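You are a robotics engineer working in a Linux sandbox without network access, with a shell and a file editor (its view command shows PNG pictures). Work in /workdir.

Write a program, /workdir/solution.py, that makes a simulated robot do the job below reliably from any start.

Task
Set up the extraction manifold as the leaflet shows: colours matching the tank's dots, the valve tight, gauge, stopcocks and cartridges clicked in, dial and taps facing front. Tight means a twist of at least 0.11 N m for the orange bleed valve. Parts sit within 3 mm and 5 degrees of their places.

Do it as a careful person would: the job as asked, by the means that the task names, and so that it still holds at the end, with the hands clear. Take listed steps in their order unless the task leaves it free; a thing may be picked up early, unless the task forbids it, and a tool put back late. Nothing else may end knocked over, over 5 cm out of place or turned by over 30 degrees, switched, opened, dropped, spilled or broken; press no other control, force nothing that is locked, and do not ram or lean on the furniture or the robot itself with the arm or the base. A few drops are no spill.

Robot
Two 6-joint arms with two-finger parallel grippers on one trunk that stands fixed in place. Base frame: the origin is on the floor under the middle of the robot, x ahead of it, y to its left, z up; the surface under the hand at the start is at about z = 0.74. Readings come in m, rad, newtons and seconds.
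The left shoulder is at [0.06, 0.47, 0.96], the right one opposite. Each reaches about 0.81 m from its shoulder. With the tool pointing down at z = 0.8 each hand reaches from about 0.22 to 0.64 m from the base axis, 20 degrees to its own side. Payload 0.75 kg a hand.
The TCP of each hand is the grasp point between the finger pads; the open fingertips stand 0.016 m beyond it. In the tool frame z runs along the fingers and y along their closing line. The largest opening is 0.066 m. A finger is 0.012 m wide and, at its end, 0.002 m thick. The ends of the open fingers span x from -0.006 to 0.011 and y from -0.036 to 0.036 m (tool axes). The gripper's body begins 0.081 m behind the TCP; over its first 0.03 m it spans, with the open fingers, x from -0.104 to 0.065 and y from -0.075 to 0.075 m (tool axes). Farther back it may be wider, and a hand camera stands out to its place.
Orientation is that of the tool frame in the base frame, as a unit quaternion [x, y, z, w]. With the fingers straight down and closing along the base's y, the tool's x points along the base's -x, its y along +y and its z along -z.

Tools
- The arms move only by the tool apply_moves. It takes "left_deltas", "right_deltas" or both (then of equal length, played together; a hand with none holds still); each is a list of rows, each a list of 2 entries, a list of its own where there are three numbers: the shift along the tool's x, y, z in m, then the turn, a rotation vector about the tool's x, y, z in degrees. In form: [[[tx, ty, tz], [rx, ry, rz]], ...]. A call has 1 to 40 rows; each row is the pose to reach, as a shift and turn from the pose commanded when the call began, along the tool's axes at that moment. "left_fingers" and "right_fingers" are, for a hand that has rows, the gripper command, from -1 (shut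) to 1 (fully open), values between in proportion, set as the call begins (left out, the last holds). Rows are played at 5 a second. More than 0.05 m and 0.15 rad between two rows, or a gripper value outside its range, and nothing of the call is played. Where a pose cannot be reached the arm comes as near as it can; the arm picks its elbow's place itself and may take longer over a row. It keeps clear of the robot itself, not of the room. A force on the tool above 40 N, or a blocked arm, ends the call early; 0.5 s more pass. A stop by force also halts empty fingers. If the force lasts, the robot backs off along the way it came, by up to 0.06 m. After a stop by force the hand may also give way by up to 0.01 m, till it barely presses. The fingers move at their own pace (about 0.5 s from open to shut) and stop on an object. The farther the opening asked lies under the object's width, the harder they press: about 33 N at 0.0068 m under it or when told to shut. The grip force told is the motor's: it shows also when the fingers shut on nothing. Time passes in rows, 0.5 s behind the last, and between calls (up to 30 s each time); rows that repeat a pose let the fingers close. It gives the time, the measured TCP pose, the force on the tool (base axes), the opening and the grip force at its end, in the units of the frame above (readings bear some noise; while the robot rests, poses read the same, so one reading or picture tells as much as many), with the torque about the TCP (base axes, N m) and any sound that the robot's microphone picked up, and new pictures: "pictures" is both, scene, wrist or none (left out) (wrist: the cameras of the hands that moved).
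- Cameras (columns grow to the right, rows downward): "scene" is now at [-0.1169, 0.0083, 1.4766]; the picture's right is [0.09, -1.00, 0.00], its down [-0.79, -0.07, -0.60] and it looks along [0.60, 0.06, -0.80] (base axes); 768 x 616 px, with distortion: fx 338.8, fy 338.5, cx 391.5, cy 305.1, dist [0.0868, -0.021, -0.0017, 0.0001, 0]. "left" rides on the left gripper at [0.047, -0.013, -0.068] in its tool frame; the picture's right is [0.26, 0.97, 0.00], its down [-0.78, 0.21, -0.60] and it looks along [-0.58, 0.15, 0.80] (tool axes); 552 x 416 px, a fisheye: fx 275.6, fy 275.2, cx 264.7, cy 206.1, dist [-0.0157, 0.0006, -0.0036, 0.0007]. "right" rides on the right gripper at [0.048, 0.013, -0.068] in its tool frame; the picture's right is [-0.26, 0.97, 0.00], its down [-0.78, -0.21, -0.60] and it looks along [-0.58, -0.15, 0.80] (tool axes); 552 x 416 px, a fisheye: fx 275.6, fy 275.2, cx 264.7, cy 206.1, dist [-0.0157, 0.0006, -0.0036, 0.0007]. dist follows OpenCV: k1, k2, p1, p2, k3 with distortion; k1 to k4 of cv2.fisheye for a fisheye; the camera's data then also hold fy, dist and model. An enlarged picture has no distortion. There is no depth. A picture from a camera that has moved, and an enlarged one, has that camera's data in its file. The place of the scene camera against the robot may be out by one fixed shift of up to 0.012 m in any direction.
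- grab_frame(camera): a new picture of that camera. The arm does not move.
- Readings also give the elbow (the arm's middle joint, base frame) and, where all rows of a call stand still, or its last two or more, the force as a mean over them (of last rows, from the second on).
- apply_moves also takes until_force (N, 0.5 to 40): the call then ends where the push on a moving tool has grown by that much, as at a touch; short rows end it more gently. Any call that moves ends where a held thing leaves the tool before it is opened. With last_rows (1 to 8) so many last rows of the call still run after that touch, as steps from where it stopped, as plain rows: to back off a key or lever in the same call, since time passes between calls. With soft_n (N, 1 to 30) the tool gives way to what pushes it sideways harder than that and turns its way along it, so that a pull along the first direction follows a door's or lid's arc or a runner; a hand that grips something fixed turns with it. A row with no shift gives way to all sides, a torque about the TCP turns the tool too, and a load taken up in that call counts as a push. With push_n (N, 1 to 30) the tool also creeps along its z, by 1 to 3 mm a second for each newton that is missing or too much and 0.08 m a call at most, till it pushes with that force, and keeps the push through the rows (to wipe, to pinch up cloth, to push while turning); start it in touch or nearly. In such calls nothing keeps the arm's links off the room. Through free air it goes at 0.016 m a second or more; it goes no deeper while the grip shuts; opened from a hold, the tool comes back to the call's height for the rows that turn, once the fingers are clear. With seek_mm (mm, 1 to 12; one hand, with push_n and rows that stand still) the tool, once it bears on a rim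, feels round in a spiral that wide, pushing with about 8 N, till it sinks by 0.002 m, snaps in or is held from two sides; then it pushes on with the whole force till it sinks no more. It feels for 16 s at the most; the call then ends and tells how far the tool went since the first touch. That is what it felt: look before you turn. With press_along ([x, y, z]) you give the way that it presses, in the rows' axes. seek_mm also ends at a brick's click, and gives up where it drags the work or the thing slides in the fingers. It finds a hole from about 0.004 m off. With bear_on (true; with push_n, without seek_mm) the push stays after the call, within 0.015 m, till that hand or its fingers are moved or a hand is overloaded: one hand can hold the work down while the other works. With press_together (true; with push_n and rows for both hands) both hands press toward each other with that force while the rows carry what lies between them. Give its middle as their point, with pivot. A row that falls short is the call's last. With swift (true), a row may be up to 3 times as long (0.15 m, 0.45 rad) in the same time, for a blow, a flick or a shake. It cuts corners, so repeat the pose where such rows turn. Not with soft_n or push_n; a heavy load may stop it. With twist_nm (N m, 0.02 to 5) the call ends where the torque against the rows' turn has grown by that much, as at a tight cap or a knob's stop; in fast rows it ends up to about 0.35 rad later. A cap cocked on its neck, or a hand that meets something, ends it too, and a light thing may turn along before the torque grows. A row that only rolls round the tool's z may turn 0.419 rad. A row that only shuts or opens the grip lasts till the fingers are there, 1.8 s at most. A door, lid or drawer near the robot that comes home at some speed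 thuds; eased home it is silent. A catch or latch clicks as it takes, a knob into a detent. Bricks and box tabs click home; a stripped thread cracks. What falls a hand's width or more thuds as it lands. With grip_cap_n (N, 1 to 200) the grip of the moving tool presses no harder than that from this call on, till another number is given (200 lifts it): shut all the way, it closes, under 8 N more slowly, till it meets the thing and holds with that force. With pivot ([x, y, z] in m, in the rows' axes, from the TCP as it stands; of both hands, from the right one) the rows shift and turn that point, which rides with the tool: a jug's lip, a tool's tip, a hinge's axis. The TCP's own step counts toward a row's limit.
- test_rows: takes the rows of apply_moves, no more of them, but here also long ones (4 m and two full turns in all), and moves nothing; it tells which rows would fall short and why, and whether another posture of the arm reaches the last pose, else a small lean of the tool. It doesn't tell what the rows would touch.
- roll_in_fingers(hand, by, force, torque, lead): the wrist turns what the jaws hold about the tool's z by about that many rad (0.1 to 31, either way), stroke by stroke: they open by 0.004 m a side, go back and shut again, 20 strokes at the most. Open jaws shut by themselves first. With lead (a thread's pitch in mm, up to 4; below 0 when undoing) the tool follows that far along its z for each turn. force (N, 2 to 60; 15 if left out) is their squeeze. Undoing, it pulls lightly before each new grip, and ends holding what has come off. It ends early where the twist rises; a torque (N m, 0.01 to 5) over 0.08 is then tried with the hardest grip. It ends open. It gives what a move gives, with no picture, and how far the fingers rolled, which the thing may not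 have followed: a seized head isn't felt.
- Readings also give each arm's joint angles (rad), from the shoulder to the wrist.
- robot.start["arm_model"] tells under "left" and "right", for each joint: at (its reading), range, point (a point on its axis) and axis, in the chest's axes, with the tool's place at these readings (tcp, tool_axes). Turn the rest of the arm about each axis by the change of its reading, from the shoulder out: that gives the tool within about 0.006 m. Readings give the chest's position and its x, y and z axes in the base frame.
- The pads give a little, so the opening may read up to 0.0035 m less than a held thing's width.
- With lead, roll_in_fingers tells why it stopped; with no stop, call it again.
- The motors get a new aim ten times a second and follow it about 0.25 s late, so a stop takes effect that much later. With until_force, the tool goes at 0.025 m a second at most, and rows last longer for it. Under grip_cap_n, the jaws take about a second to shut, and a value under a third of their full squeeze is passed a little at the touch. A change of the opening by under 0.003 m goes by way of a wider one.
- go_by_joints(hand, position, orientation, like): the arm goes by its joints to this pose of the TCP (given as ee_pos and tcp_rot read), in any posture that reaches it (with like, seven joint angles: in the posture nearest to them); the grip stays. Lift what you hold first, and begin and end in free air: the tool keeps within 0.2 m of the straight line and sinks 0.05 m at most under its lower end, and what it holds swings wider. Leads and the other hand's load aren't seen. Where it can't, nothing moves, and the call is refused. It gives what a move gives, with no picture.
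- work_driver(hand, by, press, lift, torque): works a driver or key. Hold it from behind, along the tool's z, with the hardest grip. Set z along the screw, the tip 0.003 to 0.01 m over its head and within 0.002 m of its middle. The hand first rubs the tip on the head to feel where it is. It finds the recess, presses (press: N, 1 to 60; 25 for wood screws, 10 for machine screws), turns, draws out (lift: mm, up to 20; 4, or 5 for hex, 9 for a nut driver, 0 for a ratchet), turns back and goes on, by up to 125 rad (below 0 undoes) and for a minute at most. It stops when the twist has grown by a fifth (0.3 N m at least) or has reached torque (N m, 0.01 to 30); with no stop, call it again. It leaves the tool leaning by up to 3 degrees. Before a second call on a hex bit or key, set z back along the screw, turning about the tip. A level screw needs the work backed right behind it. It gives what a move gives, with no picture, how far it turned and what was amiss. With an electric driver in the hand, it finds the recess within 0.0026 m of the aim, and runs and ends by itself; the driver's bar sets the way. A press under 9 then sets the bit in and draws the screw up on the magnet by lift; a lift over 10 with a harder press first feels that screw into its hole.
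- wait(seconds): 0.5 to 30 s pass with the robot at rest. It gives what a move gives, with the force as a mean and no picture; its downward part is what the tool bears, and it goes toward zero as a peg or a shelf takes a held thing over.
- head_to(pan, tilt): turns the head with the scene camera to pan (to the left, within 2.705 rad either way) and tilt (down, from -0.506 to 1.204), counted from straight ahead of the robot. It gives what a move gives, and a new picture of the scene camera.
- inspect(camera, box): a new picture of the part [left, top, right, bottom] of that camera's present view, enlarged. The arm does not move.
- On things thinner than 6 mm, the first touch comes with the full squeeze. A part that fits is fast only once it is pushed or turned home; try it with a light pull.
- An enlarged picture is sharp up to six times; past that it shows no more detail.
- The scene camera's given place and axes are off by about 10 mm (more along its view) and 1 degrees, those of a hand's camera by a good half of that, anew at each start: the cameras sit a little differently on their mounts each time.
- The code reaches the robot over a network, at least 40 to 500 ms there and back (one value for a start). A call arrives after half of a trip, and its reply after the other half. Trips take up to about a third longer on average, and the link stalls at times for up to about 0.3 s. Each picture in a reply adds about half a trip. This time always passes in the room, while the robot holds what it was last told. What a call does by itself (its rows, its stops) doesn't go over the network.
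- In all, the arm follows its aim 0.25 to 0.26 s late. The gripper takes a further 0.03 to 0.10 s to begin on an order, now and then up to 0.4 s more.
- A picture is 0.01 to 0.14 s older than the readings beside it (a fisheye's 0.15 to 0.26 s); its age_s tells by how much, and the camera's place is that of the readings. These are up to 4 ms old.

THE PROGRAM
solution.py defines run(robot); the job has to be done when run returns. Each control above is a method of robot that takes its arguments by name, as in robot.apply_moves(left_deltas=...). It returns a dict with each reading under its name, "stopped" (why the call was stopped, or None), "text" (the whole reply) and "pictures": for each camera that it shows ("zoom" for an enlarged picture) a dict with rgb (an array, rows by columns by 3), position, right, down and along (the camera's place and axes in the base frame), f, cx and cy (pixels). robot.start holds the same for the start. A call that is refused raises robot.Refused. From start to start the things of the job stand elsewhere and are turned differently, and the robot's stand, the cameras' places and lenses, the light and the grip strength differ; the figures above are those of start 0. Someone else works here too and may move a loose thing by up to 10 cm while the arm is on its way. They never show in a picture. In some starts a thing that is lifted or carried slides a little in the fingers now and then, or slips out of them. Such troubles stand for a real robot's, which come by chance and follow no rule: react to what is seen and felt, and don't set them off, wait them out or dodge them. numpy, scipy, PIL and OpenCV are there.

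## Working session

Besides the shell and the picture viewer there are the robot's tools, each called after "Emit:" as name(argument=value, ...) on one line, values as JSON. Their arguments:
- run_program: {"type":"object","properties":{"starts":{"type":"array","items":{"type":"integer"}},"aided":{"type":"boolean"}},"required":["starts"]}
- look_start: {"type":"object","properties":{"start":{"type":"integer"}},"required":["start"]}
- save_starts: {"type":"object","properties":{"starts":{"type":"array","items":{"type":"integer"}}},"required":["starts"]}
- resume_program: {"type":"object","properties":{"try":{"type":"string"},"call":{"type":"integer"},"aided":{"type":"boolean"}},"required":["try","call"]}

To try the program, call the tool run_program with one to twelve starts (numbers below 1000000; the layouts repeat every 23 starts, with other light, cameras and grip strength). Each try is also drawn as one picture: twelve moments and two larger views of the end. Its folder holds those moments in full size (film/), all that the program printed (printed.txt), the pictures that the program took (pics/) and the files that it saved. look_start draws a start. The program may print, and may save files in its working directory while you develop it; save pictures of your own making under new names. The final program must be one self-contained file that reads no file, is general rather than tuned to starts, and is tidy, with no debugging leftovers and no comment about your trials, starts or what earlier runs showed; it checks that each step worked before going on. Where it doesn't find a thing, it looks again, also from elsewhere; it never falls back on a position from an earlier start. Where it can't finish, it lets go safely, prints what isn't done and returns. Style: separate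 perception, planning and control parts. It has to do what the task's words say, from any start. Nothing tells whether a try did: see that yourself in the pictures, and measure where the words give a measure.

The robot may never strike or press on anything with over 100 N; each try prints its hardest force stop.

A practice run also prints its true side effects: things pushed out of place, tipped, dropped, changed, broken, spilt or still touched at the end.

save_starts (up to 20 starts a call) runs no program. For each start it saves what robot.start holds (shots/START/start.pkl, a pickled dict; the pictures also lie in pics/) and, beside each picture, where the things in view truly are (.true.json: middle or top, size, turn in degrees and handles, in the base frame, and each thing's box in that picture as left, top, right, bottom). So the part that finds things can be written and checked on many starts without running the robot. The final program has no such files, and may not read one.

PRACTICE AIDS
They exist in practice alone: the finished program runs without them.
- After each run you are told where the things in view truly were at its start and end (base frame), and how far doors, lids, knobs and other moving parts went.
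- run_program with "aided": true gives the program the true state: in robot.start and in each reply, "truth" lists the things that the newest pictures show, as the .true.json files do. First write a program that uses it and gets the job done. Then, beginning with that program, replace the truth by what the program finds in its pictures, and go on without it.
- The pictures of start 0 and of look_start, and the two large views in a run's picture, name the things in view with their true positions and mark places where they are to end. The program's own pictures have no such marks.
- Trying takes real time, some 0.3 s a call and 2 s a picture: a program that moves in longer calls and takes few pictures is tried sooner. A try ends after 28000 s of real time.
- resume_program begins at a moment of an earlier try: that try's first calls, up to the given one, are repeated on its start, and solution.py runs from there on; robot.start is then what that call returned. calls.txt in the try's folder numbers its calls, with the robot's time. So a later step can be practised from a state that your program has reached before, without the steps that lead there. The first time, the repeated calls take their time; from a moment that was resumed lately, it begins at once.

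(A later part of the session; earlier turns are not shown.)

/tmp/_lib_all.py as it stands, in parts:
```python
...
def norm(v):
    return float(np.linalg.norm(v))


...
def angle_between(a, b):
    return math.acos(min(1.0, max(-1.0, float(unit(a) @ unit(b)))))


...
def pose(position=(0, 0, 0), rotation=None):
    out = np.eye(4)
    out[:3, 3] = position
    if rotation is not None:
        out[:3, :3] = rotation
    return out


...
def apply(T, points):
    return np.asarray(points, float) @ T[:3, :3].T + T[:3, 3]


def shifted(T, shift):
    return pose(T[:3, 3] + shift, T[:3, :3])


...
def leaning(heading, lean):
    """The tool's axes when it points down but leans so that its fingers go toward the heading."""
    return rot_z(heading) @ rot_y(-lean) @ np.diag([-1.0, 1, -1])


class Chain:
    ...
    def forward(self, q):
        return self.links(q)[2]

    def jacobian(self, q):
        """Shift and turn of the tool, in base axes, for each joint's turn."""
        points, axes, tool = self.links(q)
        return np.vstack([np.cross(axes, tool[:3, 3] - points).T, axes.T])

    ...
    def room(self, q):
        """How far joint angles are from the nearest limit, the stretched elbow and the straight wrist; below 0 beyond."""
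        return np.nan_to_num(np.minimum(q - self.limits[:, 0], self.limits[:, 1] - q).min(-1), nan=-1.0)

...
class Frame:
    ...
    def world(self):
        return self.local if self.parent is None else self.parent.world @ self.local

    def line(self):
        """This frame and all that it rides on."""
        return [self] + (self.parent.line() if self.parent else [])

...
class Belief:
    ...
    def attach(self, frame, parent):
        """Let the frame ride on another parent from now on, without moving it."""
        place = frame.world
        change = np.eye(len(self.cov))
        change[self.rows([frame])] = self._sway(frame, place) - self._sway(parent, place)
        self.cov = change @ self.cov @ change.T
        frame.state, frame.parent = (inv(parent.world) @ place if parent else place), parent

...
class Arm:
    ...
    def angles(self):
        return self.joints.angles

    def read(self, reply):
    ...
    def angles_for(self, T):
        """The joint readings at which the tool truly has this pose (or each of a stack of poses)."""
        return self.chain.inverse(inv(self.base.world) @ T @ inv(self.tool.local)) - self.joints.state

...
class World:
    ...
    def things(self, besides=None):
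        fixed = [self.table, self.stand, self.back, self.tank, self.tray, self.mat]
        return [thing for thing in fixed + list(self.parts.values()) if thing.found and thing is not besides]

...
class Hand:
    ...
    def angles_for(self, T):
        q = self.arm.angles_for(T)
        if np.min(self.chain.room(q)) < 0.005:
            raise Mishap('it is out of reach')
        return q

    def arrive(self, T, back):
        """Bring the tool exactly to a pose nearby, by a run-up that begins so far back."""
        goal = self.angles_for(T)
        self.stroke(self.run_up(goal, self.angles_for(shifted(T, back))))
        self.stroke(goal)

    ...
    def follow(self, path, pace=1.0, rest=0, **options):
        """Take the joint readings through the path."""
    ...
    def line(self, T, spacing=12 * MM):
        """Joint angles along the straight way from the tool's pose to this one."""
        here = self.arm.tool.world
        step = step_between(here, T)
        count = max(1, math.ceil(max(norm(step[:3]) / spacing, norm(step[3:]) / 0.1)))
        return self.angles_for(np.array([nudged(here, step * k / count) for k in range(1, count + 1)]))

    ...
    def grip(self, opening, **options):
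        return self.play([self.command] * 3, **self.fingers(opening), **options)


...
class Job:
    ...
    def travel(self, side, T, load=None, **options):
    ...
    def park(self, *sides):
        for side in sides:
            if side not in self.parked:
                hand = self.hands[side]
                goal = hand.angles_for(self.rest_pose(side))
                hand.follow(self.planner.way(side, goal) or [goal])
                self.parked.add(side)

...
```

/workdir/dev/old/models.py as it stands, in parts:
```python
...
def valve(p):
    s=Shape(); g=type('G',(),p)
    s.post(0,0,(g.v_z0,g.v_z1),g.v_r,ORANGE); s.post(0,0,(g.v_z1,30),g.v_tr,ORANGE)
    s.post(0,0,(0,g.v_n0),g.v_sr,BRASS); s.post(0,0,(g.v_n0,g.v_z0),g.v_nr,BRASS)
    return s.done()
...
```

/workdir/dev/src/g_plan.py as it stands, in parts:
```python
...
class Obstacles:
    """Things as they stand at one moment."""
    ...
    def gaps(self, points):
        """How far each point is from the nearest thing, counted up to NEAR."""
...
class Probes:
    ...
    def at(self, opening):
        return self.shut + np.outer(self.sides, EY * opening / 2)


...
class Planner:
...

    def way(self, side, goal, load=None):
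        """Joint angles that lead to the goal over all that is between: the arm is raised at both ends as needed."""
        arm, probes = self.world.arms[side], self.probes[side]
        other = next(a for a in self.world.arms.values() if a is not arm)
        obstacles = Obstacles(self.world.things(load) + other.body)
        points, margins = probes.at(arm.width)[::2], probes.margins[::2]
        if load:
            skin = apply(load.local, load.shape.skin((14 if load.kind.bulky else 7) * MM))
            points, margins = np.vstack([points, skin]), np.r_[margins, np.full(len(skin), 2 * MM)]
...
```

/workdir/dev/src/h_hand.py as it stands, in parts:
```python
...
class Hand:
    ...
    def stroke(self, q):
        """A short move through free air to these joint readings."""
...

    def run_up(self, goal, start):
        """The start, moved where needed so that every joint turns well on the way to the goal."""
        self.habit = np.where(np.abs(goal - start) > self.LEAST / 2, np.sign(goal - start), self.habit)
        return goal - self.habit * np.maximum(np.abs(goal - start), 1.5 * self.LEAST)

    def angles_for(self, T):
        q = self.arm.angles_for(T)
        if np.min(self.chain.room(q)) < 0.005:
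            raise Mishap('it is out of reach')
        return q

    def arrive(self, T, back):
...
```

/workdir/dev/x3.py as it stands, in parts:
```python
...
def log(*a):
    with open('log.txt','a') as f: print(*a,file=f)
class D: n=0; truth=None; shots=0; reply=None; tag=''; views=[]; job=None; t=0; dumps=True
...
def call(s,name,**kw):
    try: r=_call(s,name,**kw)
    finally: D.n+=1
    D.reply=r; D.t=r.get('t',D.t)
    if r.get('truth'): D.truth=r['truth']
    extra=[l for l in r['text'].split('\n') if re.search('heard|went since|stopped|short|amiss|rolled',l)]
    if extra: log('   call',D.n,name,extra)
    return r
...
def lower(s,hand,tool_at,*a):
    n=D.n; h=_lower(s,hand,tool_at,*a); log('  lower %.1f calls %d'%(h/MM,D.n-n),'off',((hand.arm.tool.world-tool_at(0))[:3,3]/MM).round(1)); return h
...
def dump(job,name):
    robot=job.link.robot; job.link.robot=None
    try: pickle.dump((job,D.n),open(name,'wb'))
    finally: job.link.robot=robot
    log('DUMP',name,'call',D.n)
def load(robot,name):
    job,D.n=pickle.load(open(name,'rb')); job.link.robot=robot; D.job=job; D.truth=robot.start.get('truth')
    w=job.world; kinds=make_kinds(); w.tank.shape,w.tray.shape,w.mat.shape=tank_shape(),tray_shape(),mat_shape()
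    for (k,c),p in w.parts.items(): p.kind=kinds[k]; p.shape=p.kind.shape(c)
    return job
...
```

```bash
cd /workdir && python3 - <<'E'
p='/workdir/dev/src/g_plan.py'; s=open(p).read()
s=s.replace('''    def way(self, side, goal, load=None):''','''    def swing(self, part, opening):
        """The best arc of tool poses, about the origin of a seated knob, for turning it clockwise; and the hand."""
        seat, obstacles, best = self.world.seat(part)[:3, 3], Obstacles(self.world.things(part)), (0, None, None)
        headings = np.arange(180, -180, -5) * DEG
        for (side, arm), lean in itertools.product(self.world.arms.items(), np.arange(0, 51, 10) * DEG):
            arc = np.array([pose(EZ * 25 * MM - R @ [1.5 * MM, 0, 11 * MM], R) for R in (leaning(h, lean) for h in headings)])
            tools, probes = pose(seat) @ arc, self.probes[side]
            q = arm.angles_for(tools)
            free = arm.chain.room(q) > 0.1
            for k in np.flatnonzero(free):
                free[k] = (obstacles.gaps(apply(tools[k], probes.at(opening))) - probes.margins).min() > 3 * MM
            first = 0
            for k in range(len(arc)):
                if not free[k] or not free[k - 1] or np.abs(q[k] - q[k - 1]).max() > 0.25:
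                    first = k
                worth = min(k - first, 24) * (1 - 0.75 * lean)
                if worth > best[0]:
                    best = worth, side, arc[max(first, k - 24):k + 1]
        return best[1:]

    def way(self, side, goal, load=None):''')
open(p,'w').write(s)
E
cat > /workdir/solution.py <<'E'
import sys; sys.path.insert(0,'/workdir/dev')
from x3 import *
def run(robot):
    j=load(robot,'/workdir/runs/021_start6/valve.pkl'); P=j.world.parts; h=j.hands['left']; a=h.arm; v=P['valve',None]; w=j.world
    def tq(): return np.array(D.reply['left_wrist_torque'])@a.chain.forward(a.angles)[:3,2]
    def tr():
        j.link.call('grab_frame',camera='scene'); return [(t['centre'],t['yaw'],t['tilt']) for t in D.truth if 'valve' in t['name']]
    try:
        z=j.lower(h,lambda z:shifted(j.target,EZ*z)); w.belief.attach(v,None)
        h.grip(36*MM); h.follow(h.line(shifted(a.tool.world,EZ*.04)))
        side,arc=j.planner.swing(v,34*MM); log(side,len(arc),angle_between(arc[0][:3,2],-EZ)/DEG)
        o=w.seat(v)[:3,3]+EZ*z
        j.travel(side,shifted(pose(o)@arc[0],EZ*.03)); h.arrive(pose(o)@arc[0],EZ*.02)
        for k in range(16):
            h.grip(0,grip_cap_n=12); t0=tq()
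            h.follow(h.angles_for(pose(o-EZ*MM)@arc[1::2]),rest=3); r=D.reply; t1=tq(); off=(a.tool.world-pose(o)@arc[1::2][-1])[:3,3]/MM
            h.grip(34*MM); t2=tq()
            log(k,'tq %.3f %.3f %.3f'%(t0,t1,t2),'F',r['left_ft_force'],off.round(1),tr())
            o=o-EZ*0.25*MM
            h.follow(h.angles_for(pose(o)@arc[::-2])); 
    except Exception: log(traceback.format_exc())
E
```

```text
(no output)
```

Emit:
resume_program(try="021_start6", call=70, aided=true)

```text
start 6: the program ran to its end; ended at 336 s after 88 calls; force stops 0; side effects: none; picture: runs/024_start6/film.png
truly, at the start (base frame, m): white tube rack middle [0.3, 0.316, 0.793], turned 97.0 degrees; cream manifold lid middle [0.54, 0.455, 0.772], turned 68.0 degrees; red collection tube middle [0.532, -0.299, 0.787], turned -91.0 degrees; yellow collection tube middle [0.535, -0.191, 0.787], turned -91.0 degrees; green collection tube middle [0.531, -0.353, 0.787], turned -91.0 degrees; blue collection tube middle [0.534, -0.245, 0.787], turned -91.0 degrees; red stopcock middle [0.355, -0.24, 0.766], turned -91.0 degrees; red extraction cartridge middle [0.471, -0.351, 0.786], turned -91.0 degrees; yellow stopcock middle [0.352, -0.348, 0.766], turned -91.0 degrees; yellow extraction cartridge middle [0.473, -0.297, 0.786], turned -91.0 degrees; green stopcock middle [0.356, -0.186, 0.766], turned -91.0 degrees; green extraction cartridge middle [0.474, -0.243, 0.786], turned -91.0 degrees; blue stopcock middle [0.352, -0.314, 0.765], turned -20.0 degrees; blue extraction cartridge middle [0.475, -0.189, 0.786], turned -91.0 degrees; vacuum gauge middle [0.413, -0.323, 0.78], turned -91.0 degrees; orange bleed valve middle [0.416, -0.215, 0.765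], turned -91.0 degrees
truly, at the end (base frame, m): white tube rack middle [0.3, 0.316, 0.793], turned 97.0 degrees; cream manifold lid middle [0.54, 0.455, 0.772], turned 68.0 degrees; red collection tube middle [0.532, -0.299, 0.787], turned -91.0 degrees; yellow collection tube middle [0.535, -0.191, 0.787], turned -91.0 degrees; green collection tube middle [0.531, -0.353, 0.787], turned -91.0 degrees; blue collection tube middle [0.534, -0.245, 0.787], turned -91.0 degrees; red stopcock middle [0.355, -0.24, 0.766], turned -91.0 degrees; red extraction cartridge middle [0.471, -0.351, 0.786], turned -91.0 degrees; yellow stopcock middle [0.352, -0.348, 0.766], turned -91.0 degrees; yellow extraction cartridge middle [0.473, -0.297, 0.786], turned -91.0 degrees; green stopcock middle [0.356, -0.186, 0.766], turned -91.0 degrees; green extraction cartridge middle [0.474, -0.243, 0.786], turned -91.0 degrees; blue stopcock middle [0.352, -0.314, 0.765], turned -20.0 degrees; blue extraction cartridge middle [0.475, -0.189, 0.786], turned -91.0 degrees; vacuum gauge middle [0.413, -0.323, 0.78], turned -91.0 degrees; orange bleed valve middle [0.484, 0.219, 0.796], turned -150.0 degrees
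```

```bash
cd /workdir && dev/lg 024
```

```text
== /workdir/runs/024_start6
 lower 1.8 calls 3 off [0.2 -0.8 1.8]
left 23 19.999999999999993
0 tq 0.047 -0.059 -0.053 F [-15.8, 6.5, 1.3] [-1.4 -0.6 -1.8] [([0.485, 0.218, 0.8], 106.0, 0)]
1 tq -0.051 -0.069 0.005 F [-17.2, 7.1, 1.7] [-2. -0.1 -2.6] [([0.484, 0.218, 0.8], 1.0, 0)]
2 tq -0.033 -0.019 -0.046 F [-18.6, 7.7, 2.6] [-2.1 -0.5 -2. ] [([0.484, 0.218, 0.799], -105.0, 0)]
3 tq -0.035 -0.044 0.052 F [-14.9, 6.0, 2.2] [-2.1 -0.1 -2.7] [([0.484, 0.218, 0.799], 150.0, 0)]
4 tq -0.059 -0.029 -0.032 F [-22.8, 10.2, 5.0] [-3.7 -0.7 -2.6] [([0.483, 0.218, 0.799], 45.0, 0)]
5 tq -0.053 -0.070 0.011 F [-21.2, 8.1, 2.8] [-4.2 -1.1 -2.4] [([0.483, 0.218, 0.798], -60.0, 0)]
6 tq -0.027 -0.095 -0.043 F [-20.3, 7.8, 4.9] [-5. -1.4 -2.2] [([0.483, 0.218, 0.798], -166.0, 0)]
7 tq 0.070 -0.100 -0.056 F [-21.5, 7.8, 5.7] [-4.5 -1.5 -1.8] [([0.483, 0.218, 0.798], 89.0, 0)]
8 tq -0.014 -0.065 -0.013 F [-23.7, 8.9, 5.1] [-5.4 -1.5 -3.3] [([0.482, 0.218, 0.797], -16.0, 0)]
9 tq -0.031 -0.098 -0.003 F [-25.5, 9.3, 5.6] [-6.1 -1.6 -3.5] [([0.482, 0.219, 0.797], -122.0, 0)]
10 tq -0.051 -0.075 -0.015 F [-12.4, 6.3, 5.9] [-5.2 -0.8 -2.9] [([0.482, 0.219, 0.797], 132.0, 0)]
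11 tq 0.056 -0.079 0.013 F [-22.5, 8.2, 4.6] [-5.2 -0.9 -3.7] [([0.482, 0.219, 0.797], 27.0, 0)]
12 tq 0.029 -0.039 0.030 F [-20.3, 8.7, 2.9] [-4.3 -0. -2.8] [([0.482, 0.219, 0.796], -78.0, 0)]
13 tq 0.086 -0.182 -0.010 F [-21.0, 8.0, 3.9] [-4.5 -0.3 -2.7] [([0.482, 0.219, 0.796], -150.0, 0)]
14 tq 0.004 -0.180 -0.029 F [-23.0, 8.4, 3.0] [-4.2 -1. -2.2] [([0.484, 0.219, 0.796], -150.0, 0)]
15 tq -0.014 -0.243 -0.012 F [-23.1, 9.1, 4.6] [-5.5 -2.2 -2.3] [([0.484, 0.219, 0.796], -150.0, 0)]
```

```bash
cat > /workdir/solution.py <<'E'
import sys; sys.path.insert(0,'/workdir/dev')
from x3 import *
def run(robot):
    j=load(robot,'/workdir/runs/021_start6/valve.pkl'); P=j.world.parts; h=j.hands['left']; a=h.arm; v=P['valve',None]; w=j.world
    def tq(): return np.array(D.reply['left_wrist_torque'])@a.chain.forward(a.angles)[:3,2]
    def tr():
        j.link.call('grab_frame',camera='scene'); return [(t['centre'],t['yaw'],t['tilt']) for t in D.truth if 'valve' in t['name']]
    try:
        z=j.lower(h,lambda z:shifted(j.target,EZ*z)); w.belief.attach(v,None)
        h.grip(36*MM); h.follow(h.line(shifted(a.tool.world,EZ*.04)))
        side,arc=j.planner.swing(v,34*MM); log(side,len(arc),angle_between(arc[0][:3,2],-EZ)/DEG)
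        o=w.seat(v)[:3,3]+EZ*z
        j.travel(side,shifted(pose(o)@arc[0],EZ*.03)); h.arrive(pose(o)@arc[0],EZ*.02)
        for k,cap in enumerate([None]*2+[12]*15+[8,8,16,16,20,20,26,26,200,200]):
            off0=(a.tool.world-pose(o)@arc[0])[:3,3]/MM
            if cap: h.grip(0,grip_cap_n=cap)
            t0=tq()
            h.follow(h.angles_for(pose(o)@arc[1::2]),rest=3); r=D.reply; t1=tq(); off=(a.tool.world-pose(o)@arc[1::2][-1])[:3,3]/MM
            ts=[]
            if k>13:
                for _ in range(2): j.link.call('wait',seconds=.5); ts.append(tq())
            h.grip(34*MM); t2=tq(); off2=(a.tool.world-pose(o)@arc[1::2][-1])[:3,3]/MM
            log(k,cap,r['left_grasp_force'],'tq %.3f %.3f %.3f'%(t0,t1,t2),np.round(ts,2),'lag %.3f'%(h.command[5]-a.angles[5]),off0.round(1),off.round(1),off2.round(1),tr())
            if 1<k<16: o=o-EZ*0.28*MM
            h.follow(h.angles_for(pose(o+EZ*14*MM)@arc[::-2])); h.arrive(pose(o)@arc[0],EZ*.012)
    except Exception: log(traceback.format_exc())
E
```

```text
(no output)
```

Emit:
resume_program(try="021_start6", call=70, aided=true)

```text
start 6: the program ran to its end; ended at 576 s after 221 calls; force stops 0; side effects: none; picture: runs/025_start6/film.png
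truly, at the start (base frame, m): white tube rack middle [0.3, 0.316, 0.793], turned 97.0 degrees; cream manifold lid middle [0.54, 0.455, 0.772], turned 68.0 degrees; red collection tube middle [0.532, -0.299, 0.787], turned -91.0 degrees; yellow collection tube middle [0.535, -0.191, 0.787], turned -91.0 degrees; green collection tube middle [0.531, -0.353, 0.787], turned -91.0 degrees; blue collection tube middle [0.534, -0.245, 0.787], turned -91.0 degrees; red stopcock middle [0.355, -0.24, 0.766], turned -91.0 degrees; red extraction cartridge middle [0.471, -0.351, 0.786], turned -91.0 degrees; yellow stopcock middle [0.352, -0.348, 0.766], turned -91.0 degrees; yellow extraction cartridge middle [0.473, -0.297, 0.786], turned -91.0 degrees; green stopcock middle [0.356, -0.186, 0.766], turned -91.0 degrees; green extraction cartridge middle [0.474, -0.243, 0.786], turned -91.0 degrees; blue stopcock middle [0.352, -0.314, 0.765], turned -20.0 degrees; blue extraction cartridge middle [0.475, -0.189, 0.786], turned -91.0 degrees; vacuum gauge middle [0.413, -0.323, 0.78], turned -91.0 degrees; orange bleed valve middle [0.416, -0.215, 0.765], turned -91.0 degrees
truly, at the end (base frame, m): white tube rack middle [0.3, 0.316, 0.793], turned 97.0 degrees; cream manifold lid middle [0.54, 0.455, 0.772], turned 68.0 degrees; red collection tube middle [0.532, -0.299, 0.787], turned -91.0 degrees; yellow collection tube middle [0.535, -0.191, 0.787], turned -91.0 degrees; green collection tube middle [0.531, -0.353, 0.787], turned -91.0 degrees; blue collection tube middle [0.534, -0.245, 0.787], turned -91.0 degrees; red stopcock middle [0.355, -0.24, 0.766], turned -91.0 degrees; red extraction cartridge middle [0.471, -0.351, 0.786], turned -91.0 degrees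; yellow stopcock middle [0.352, -0.348, 0.766], turned -91.0 degrees; yellow extraction cartridge middle [0.473, -0.297, 0.786], turned -91.0 degrees; green stopcock middle [0.356, -0.186, 0.766], turned -91.0 degrees; green extraction cartridge middle [0.474, -0.243, 0.786], turned -91.0 degrees; blue stopcock middle [0.352, -0.314, 0.765], turned -20.0 degrees; blue extraction cartridge middle [0.475, -0.189, 0.786], turned -91.0 degrees; vacuum gauge middle [0.413, -0.323, 0.78], turned -91.0 degrees; orange bleed valve middle [0.407, 0.257, 0.75], turned 110.0 degrees
```

```bash
cd /workdir && dev/lg 025
```

```text
== /workdir/runs/025_start6
 lower 1.8 calls 3 off [0.1 -1. 1.8]
left 23 19.999999999999993
0 None 0.0 tq 0.036 -0.064 -0.025 [] lag 0.001 [0.4 0.6 -0.1] [-0. 0.6 -0.5] [-0.3 -0.2 -0.8] [([0.484, 0.218, 0.8], -150.0, 0)]
1 None 3.3 tq -0.012 -0.074 -0.115 [] lag -0.006 [2. -5.4 8.4] [-3.9 5.4 -10.3] [-3.6 5.6 -10.3] [([0.483, 0.228, 0.797], 48.0, 87)]
2 12 12.3 tq -0.044 -0.062 -0.030 [] lag 0.004 [-1. 3.6 -2.7] [0.4 0.3 -2.1] [0.4 0.3 -2.2] [([0.407, 0.257, 0.75], 110.0, 58)]
3 12 13.0 tq -0.062 -0.041 0.011 [] lag 0.004 [0.4 0.6 0.1] [0.7 1.2 -1.2] [1. 1. -1.4] [([0.407, 0.257, 0.75], 110.0, 58)]
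4 12 11.7 tq -0.041 -0.067 -0.019 [] lag 0.001 [0.1 -0.3 -0.1] [1.4 -0.4 -0.8] [1.5 -1. -1. ] [([0.407, 0.257, 0.75], 110.0, 58)]
5 12 6.3 tq 0.027 -0.008 -0.020 [] lag -0.005 [-0.4 0.3 -0. ] [1.1 0.1 -1.7] [1.5 -0.1 -1.8] [([0.407, 0.257, 0.75], 110.0, 58)]
6 12 13.1 tq -0.101 -0.047 -0.016 [] lag -0.002 [0.4 -0.2 0.1] [1.5 0.2 -1.3] [1.5 -0. -1.3] [([0.407, 0.257, 0.75], 110.0, 58)]
7 12 13.3 tq -0.056 -0.041 -0.017 [] lag 0.002 [-0.2 -0.1 -0.2] [0.2 1.5 -0.8] [0.5 1.2 -0.9] [([0.407, 0.257, 0.75], 110.0, 58)]
8 12 0.1 tq -0.038 -0.028 -0.038 [] lag 0.001 [0.1 0.2 0.1] [1.3 0.9 -0.9] [1.9 0.3 -1.4] [([0.407, 0.257, 0.75], 110.0, 58)]
9 12 10.4 tq 0.003 -0.037 -0.028 [] lag 0.000 [-0. 0.1 -0.1] [0.6 0.1 -2.6] [0.6 -0.1 -2.6] [([0.407, 0.257, 0.75], 110.0, 58)]
10 12 14.2 tq 0.063 -0.058 -0.031 [] lag -0.001 [-0.4 -0.1 0.3] [0.5 1.3 -1.9] [0.5 1. -2. ] [([0.407, 0.257, 0.75], 110.0, 58)]
11 12 14.8 tq 0.010 -0.030 0.004 [] lag 0.001 [0. 0.5 -0.4] [0.2 0.4 -2.6] [-0.2 0.5 -2.7] [([0.407, 0.257, 0.75], 110.0, 58)]
12 12 13.2 tq -0.034 -0.067 -0.041 [] lag 0.003 [-0.1 -0.2 -0.3] [0.2 0.6 -1.3] [0.1 0.7 -1.5] [([0.407, 0.257, 0.75], 110.0, 58)]
13 12 9.8 tq 0.053 -0.015 -0.058 [] lag 0.001 [0.5 0.2 0.1] [-0.3 0.9 -1.1] [-0.3 0.8 -1.3] [([0.407, 0.257, 0.75], 110.0, 58)]
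14 12 12.3 tq -0.035 -0.046 0.023 [-0.07 -0.04] lag 0.000 [-0.3 -0.6 0.2] [0.2 1.2 -0.9] [0.5 0.8 -1.3] [([0.407, 0.257, 0.75], 110.0, 58)]
15 12 15.1 tq 0.006 -0.056 -0.004 [-0.05 -0.04] lag -0.003 [0.6 0. -0. ] [-1.3 0.4 -1. ] [-0.8 -0. -1.2] [([0.407, 0.257, 0.75], 110.0, 58)]
16 12 13.7 tq 0.010 -0.034 0.007 [-0.02 -0.02] lag -0.000 [-0.7 0.1 0.3] [-0.7 1.5 -2.3] [-0.8 1.3 -2.4] [([0.407, 0.257, 0.75], 110.0, 58)]
17 8 8.0 tq 0.019 -0.064 -0.047 [-0.02 -0.03] lag 0.001 [0.2 0.1 -0.5] [-0.1 0.4 -3.2] [0.2 0.3 -3.3] [([0.407, 0.257, 0.75], 110.0, 58)]
18 8 8.1 tq -0.005 -0.007 0.049 [-0.01 -0.04] lag -0.001 [-0.1 0.6 0.2] [-1.6 0.1 -3.6] [-1.9 0.1 -3.4] [([0.407, 0.257, 0.75], 110.0, 58)]
19 16 14.1 tq -0.076 -0.025 -0.021 [-0.06 -0.03] lag -0.003 [0.5 -0.8 -0.3] [-0.8 0.4 -3. ] [-0.6 0.1 -3. ] [([0.407, 0.257, 0.75], 110.0, 58)]
20 16 11.7 tq -0.051 -0.077 -0.038 [-0.06 -0.05] lag 0.001 [0.9 0. 1.4] [-0.9 1.6 -2.9] [-0.6 1. -3.4] [([0.407, 0.257, 0.75], 110.0, 58)]
21 20 19.5 tq 0.016 0.000 0.005 [-0.01 0. ] lag 0.004 [-0.4 0.1 -0.4] [-0.3 1.3 -2.7] [-0. 0.8 -3.1] [([0.407, 0.257, 0.75], 110.0, 58)]
22 20 19.1 tq 0.055 -0.012 -0.064 [-0.02 -0.05] lag -0.000 [0.1 -0.6 -0.1] [-0.5 0.7 -2.3] [-0.2 0.3 -2.3] [([0.407, 0.257, 0.75], 110.0, 58)]
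23 26 19.7 tq -0.017 -0.062 -0.038 [-0.02 -0.04] lag 0.002 [-0.2 -0.2 0.4] [-0.9 1.1 -2.4] [-0.9 0.8 -2.7] [([0.407, 0.257, 0.75], 110.0, 58)]
24 26 19.6 tq -0.025 -0.041 -0.064 [-0.05 -0.04] lag 0.002 [-0.3 -0. 0.1] [-0.8 1.9 -3.3] [-0.6 1.5 -3.6] [([0.407, 0.257, 0.75], 110.0, 58)]
25 200 19.4 tq -0.051 -0.030 -0.015 [-0.08 -0.02] lag -0.003 [0.1 0.1 -0.2] [-0.5 0.6 -3. ] [0.3 0.2 -3. ] [([0.407, 0.257, 0.75], 110.0, 58)]
26 200 19.7 tq 0.013 -0.091 0.005 [-0.03 -0.03] lag 0.002 [-0.2 0. -0.2] [-1.2 1.5 -3.4] [-0.7 1.1 -3.7] [([0.407, 0.257, 0.75], 110.0, 58)]
```

```bash
cd /workdir && python3 - <<'E'
p='/workdir/dev/src/h_hand.py'; s=open(p).read()
a=s.index('    def run_up('); b=s.index('    def angles_for(self, T):')
s=s[:a]+'''    def run_up(self, goal, start):
        """The start, moved so that every joint turns well on the way to the goal, but the tool strays as little as can be."""
        need = goal - start
        ways = np.array(list(itertools.product(*[[np.sign(n)] if abs(n) > least else [-1, 1] for n, least in zip(need, self.LEAST)])))
        turns = ways * np.maximum(ways * need, 1.5 * self.LEAST)
        stray = np.linalg.norm((turns - need) @ self.chain.jacobian(goal)[:3].T, axis=1)
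        best = np.argmin(stray + 0.7 * MM * (ways != self.habit).sum(1))
        self.habit = ways[best]
        return goal - turns[best]

'''+s[b:]
open(p,'w').write(s)
s=open('/workdir/solution.py').read()
s=s.replace("[None]*2+[12]*15","[12]*15").replace("if 1<k<16:","if k<14:").replace("if k>13:","if k>12:")
s=s.replace("h.follow(h.angles_for(pose(o+EZ*14*MM)@arc[::-2])); h.arrive(pose(o)@arc[0],EZ*.012)","h.follow(h.angles_for(pose(o)@arc[-3:1:-2])); h.stroke(h.angles_for(pose(o)@arc[0]))")
s=s.replace("h.arrive(pose(o)@arc[0],EZ*.02)","h.arrive(pose(o)@arc[0],EZ*.03)")
open('/workdir/solution.py','w').write(s)
E
```

```text
(no output)
```

Emit:
resume_program(try="021_start6", call=70, aided=true)

```text
start 6: the program ran to its end; ended at 504 s after 182 calls; force stops 0; side effects: none; picture: runs/026_start6/film.png
truly, at the start (base frame, m): white tube rack middle [0.3, 0.316, 0.793], turned 97.0 degrees; cream manifold lid middle [0.54, 0.455, 0.772], turned 68.0 degrees; red collection tube middle [0.532, -0.299, 0.787], turned -91.0 degrees; yellow collection tube middle [0.535, -0.191, 0.787], turned -91.0 degrees; green collection tube middle [0.531, -0.353, 0.787], turned -91.0 degrees; blue collection tube middle [0.534, -0.245, 0.787], turned -91.0 degrees; red stopcock middle [0.355, -0.24, 0.766], turned -91.0 degrees; red extraction cartridge middle [0.471, -0.351, 0.786], turned -91.0 degrees; yellow stopcock middle [0.352, -0.348, 0.766], turned -91.0 degrees; yellow extraction cartridge middle [0.473, -0.297, 0.786], turned -91.0 degrees; green stopcock middle [0.356, -0.186, 0.766], turned -91.0 degrees; green extraction cartridge middle [0.474, -0.243, 0.786], turned -91.0 degrees; blue stopcock middle [0.352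, -0.314, 0.765], turned -20.0 degrees; blue extraction cartridge middle [0.475, -0.189, 0.786], turned -91.0 degrees; vacuum gauge middle [0.413, -0.323, 0.78], turned -91.0 degrees; orange bleed valve middle [0.416, -0.215, 0.765], turned -91.0 degrees
truly, at the end (base frame, m): white tube rack middle [0.3, 0.316, 0.793], turned 97.0 degrees; cream manifold lid middle [0.54, 0.455, 0.772], turned 68.0 degrees; red collection tube middle [0.532, -0.299, 0.787], turned -91.0 degrees; yellow collection tube middle [0.535, -0.191, 0.787], turned -91.0 degrees; green collection tube middle [0.531, -0.353, 0.787], turned -91.0 degrees; blue collection tube middle [0.534, -0.245, 0.787], turned -91.0 degrees; red stopcock middle [0.355, -0.24, 0.766], turned -91.0 degrees; red extraction cartridge middle [0.471, -0.351, 0.786], turned -91.0 degrees; yellow stopcock middle [0.352, -0.348, 0.766], turned -91.0 degrees; yellow extraction cartridge middle [0.473, -0.297, 0.786], turned -91.0 degrees; green stopcock middle [0.356, -0.186, 0.766], turned -91.0 degrees; green extraction cartridge middle [0.474, -0.243, 0.786], turned -91.0 degrees; blue stopcock middle [0.352, -0.314, 0.765], turned -20.0 degrees; blue extraction cartridge middle [0.475, -0.189, 0.786], turned -91.0 degrees; vacuum gauge middle [0.413, -0.323, 0.78], turned -91.0 degrees; orange bleed valve middle [0.485, 0.219, 0.796], turned -150.0 degrees
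```

```bash
cd /workdir && dev/lg 026
```

```text
== /workdir/runs/026_start6
 lower 1.8 calls 3 off [0.1 -0.8 1.8]
left 23 19.999999999999993
0 12 12.1 tq -0.144 0.021 -0.040 [] lag -0.003 [0.6 0.6 0.7] [-2.6 -0.2 -1.8] [-1.3 -0.4 -2. ] [([0.483, 0.218, 0.8], 104.0, 0)]
1 12 11.8 tq 0.101 -0.059 -0.016 [] lag -0.002 [-0.7 0.3 -1.5] [-4.4 -0.5 -2.7] [-4.9 -0.2 -2.6] [([0.482, 0.218, 0.8], 0.0, 0)]
2 12 12.5 tq -0.061 -0.108 0.022 [] lag -0.009 [0.2 -0. -0.5] [-5.7 -1.8 -1. ] [-6.5 -1.6 -0.7] [([0.482, 0.218, 0.799], -106.0, 0)]
3 12 12.2 tq 0.075 -0.090 0.018 [] lag -0.006 [-0.5 -0.3 0.1] [-5.5 -1.4 -0.6] [-6. -1.1 -0.4] [([0.482, 0.218, 0.799], 149.0, 0)]
4 12 12.5 tq -0.055 -0.031 0.005 [] lag -0.003 [0.4 0.1 -0.2] [-5.5 -1.9 -1. ] [-6.1 -1.3 -0.5] [([0.482, 0.218, 0.799], 47.0, 0)]
5 12 10.1 tq -0.020 -0.060 0.005 [] lag 0.000 [0.2 0.4 -0.2] [-5. -1.3 -0.4] [-2.2 -0.9 -1.1] [([0.482, 0.218, 0.798], -58.0, 0)]
6 12 12.1 tq -0.025 -0.082 -0.015 [] lag -0.004 [-0.2 -0.3 0.5] [-4.8 -1.1 -0.7] [-2.2 -1.6 -1.9] [([0.482, 0.218, 0.798], -163.0, 0)]
7 12 12.1 tq -0.038 -0.063 -0.020 [] lag -0.003 [0.4 -0. -0.1] [-5.6 -1.9 -0.9] [-6. -1.6 -0.4] [([0.482, 0.218, 0.798], 92.0, 0)]
8 12 12.1 tq 0.098 -0.108 0.003 [] lag -0.002 [-0.5 0.6 0.2] [-4.8 -1.4 -0.5] [-2.7 -1.6 -2.2] [([0.482, 0.218, 0.797], -14.0, 0)]
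9 12 12.0 tq -0.006 -0.076 0.022 [] lag -0.005 [0.2 0.3 0.2] [-5.2 -1.9 -0.6] [-5.7 -1.6 -0.3] [([0.482, 0.218, 0.797], -119.0, 0)]
10 12 12.1 tq 0.051 -0.027 -0.025 [] lag -0.007 [-0.2 -0.5 -0.8] [-4.8 -1.3 -1.5] [-4.7 -0.9 -1.7] [([0.482, 0.218, 0.797], 136.0, 0)]
11 12 11.8 tq -0.058 -0.053 0.042 [] lag -0.003 [0.3 0.6 -0.8] [-4.6 -1.2 -1.3] [-5.1 -0.9 -1.1] [([0.482, 0.218, 0.797], 30.0, 0)]
12 12 11.8 tq 0.057 -0.057 0.005 [] lag -0.002 [-0.6 -0.4 -0.9] [-4.5 -1. -1.5] [-4.9 -0.8 -1.3] [([0.482, 0.218, 0.796], -76.0, 0)]
13 12 11.7 tq 0.073 -0.204 -0.008 [-0.18 -0.16] lag 0.001 [0. 1. -1.] [-3. 0.2 -2. ] [-1.8 -0.2 -2.4] [([0.482, 0.218, 0.796], -150.0, 0)]
14 12 12.2 tq -0.032 -0.200 -0.019 [-0.23 -0.19] lag -0.003 [-0.3 -0.1 0.6] [-4.3 -1.2 -1. ] [-1.4 -1. -1.5] [([0.483, 0.218, 0.796], -150.0, 0)]
15 8 7.1 tq 0.003 -0.073 0.021 [-0.11 -0.12] lag -0.003 [0.1 -0. -0.5] [-4.3 -1.4 -1.9] [-2.5 -1.7 -2.4] [([0.483, 0.218, 0.796], -150.0, 0)]
16 8 7.4 tq 0.049 -0.143 -0.025 [-0.16 -0.13] lag -0.001 [-0.1 -0.1 -0.5] [-3.5 -0.9 -2.5] [-0.2 -1.2 -3.2] [([0.483, 0.218, 0.796], -150.0, 0)]
17 16 14.5 tq -0.019 -0.237 -0.054 [-0.22 -0.23] lag -0.007 [0.2 0.9 0.3] [-4.4 -1.6 -1.1] [-3.8 -0.9 -1.4] [([0.483, 0.219, 0.796], -150.0, 0)]
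18 16 13.6 tq 0.081 -0.251 -0.022 [-0.26 -0.24] lag -0.004 [-0.2 -0.2 -0.7] [-4.4 -1.3 -1.2] [-1.9 -1.3 -1.3] [([0.483, 0.219, 0.796], -150.0, 0)]
19 20 19.3 tq -0.076 -0.311 -0.027 [-0.3 -0.32] lag -0.005 [0. 0.5 -0.3] [-4.2 -0.7 -1.1] [-2.2 -0.2 -0.7] [([0.483, 0.219, 0.796], -150.0, 0)]
20 20 19.3 tq -0.015 -0.306 -0.058 [-0.26 -0.24] lag -0.003 [0.4 0.1 0.3] [-4.5 -1.1 -0.5] [-1.5 -0.9 -1.5] [([0.483, 0.219, 0.796], -150.0, 0)]
21 26 24.8 tq -0.025 -0.315 -0.025 [-0.24 -0.23] lag -0.008 [0.1 -0.4 0.7] [-4.6 -3.5 -0.4] [-1.7 -2.9 -1.3] [([0.486, 0.219, 0.796], -150.0, 0)]
22 26 25.1 tq -0.003 -0.350 -0.046 [-0.39 -0.34] lag -0.001 [-0.3 -0.1 -0.6] [-0.2 1. -0.7] [-0.8 0.8 -0.6] [([0.486, 0.219, 0.796], -150.0, 0)]
23 200 25.1 tq -0.032 -0.278 -0.030 [-0.26 -0.27] lag -0.007 [0.4 -0.2 0.1] [-0.3 0.8 -0.4] [-0.6 0.8 -1.3] [([0.485, 0.219, 0.796], -150.0, 0)]
24 200 25.1 tq -0.066 -0.296 -0.023 [-0.31 -0.33] lag -0.001 [-0.5 -0. -0. ] [-0.4 0.9 -0.7] [-1. 0.5 -2.1] [([0.485, 0.219, 0.796], -150.0, 0)]
```

```bash
cd /workdir
mkdir -p mosaics && cat > /workdir/solution.py <<'E'
import sys; sys.path.insert(0,'/workdir/dev')
from x3 import *
def run(robot):
    j=Job(robot); k=int(os.getcwd().split('start')[-1])
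    for side,hand in j.hands.items(): hand.stroke(hand.arm.angles); j.park(side)
    r=robot.head_to(pan=0.0,tilt=0.88); whole=r['pictures']['scene']; truth={t['name']:t for t in r['truth']}; tiles=[]
    for y in (170,260,350):
        for x in range(70,600,116):
            r=robot.inspect(camera='scene',box=[x,y,x+128,y+103]); p=r['pictures']['zoom']; p['rgb']=cv2.imencode('.jpg',p['rgb'],[1,96])[1]; tiles.append(p)
            truth.update({t['name']:t for t in r.get('truth') or []})
    pickle.dump(dict(start=robot.start,whole=whole,tiles=tiles,truth=truth,reply={k:v for k,v in D.reply.items() if k!='pictures'}),open('/workdir/mosaics/%d.pkl'%k,'wb'))
    for side in SIDES: robot.wait(seconds=.5)
E
```

```text
(no output)
```

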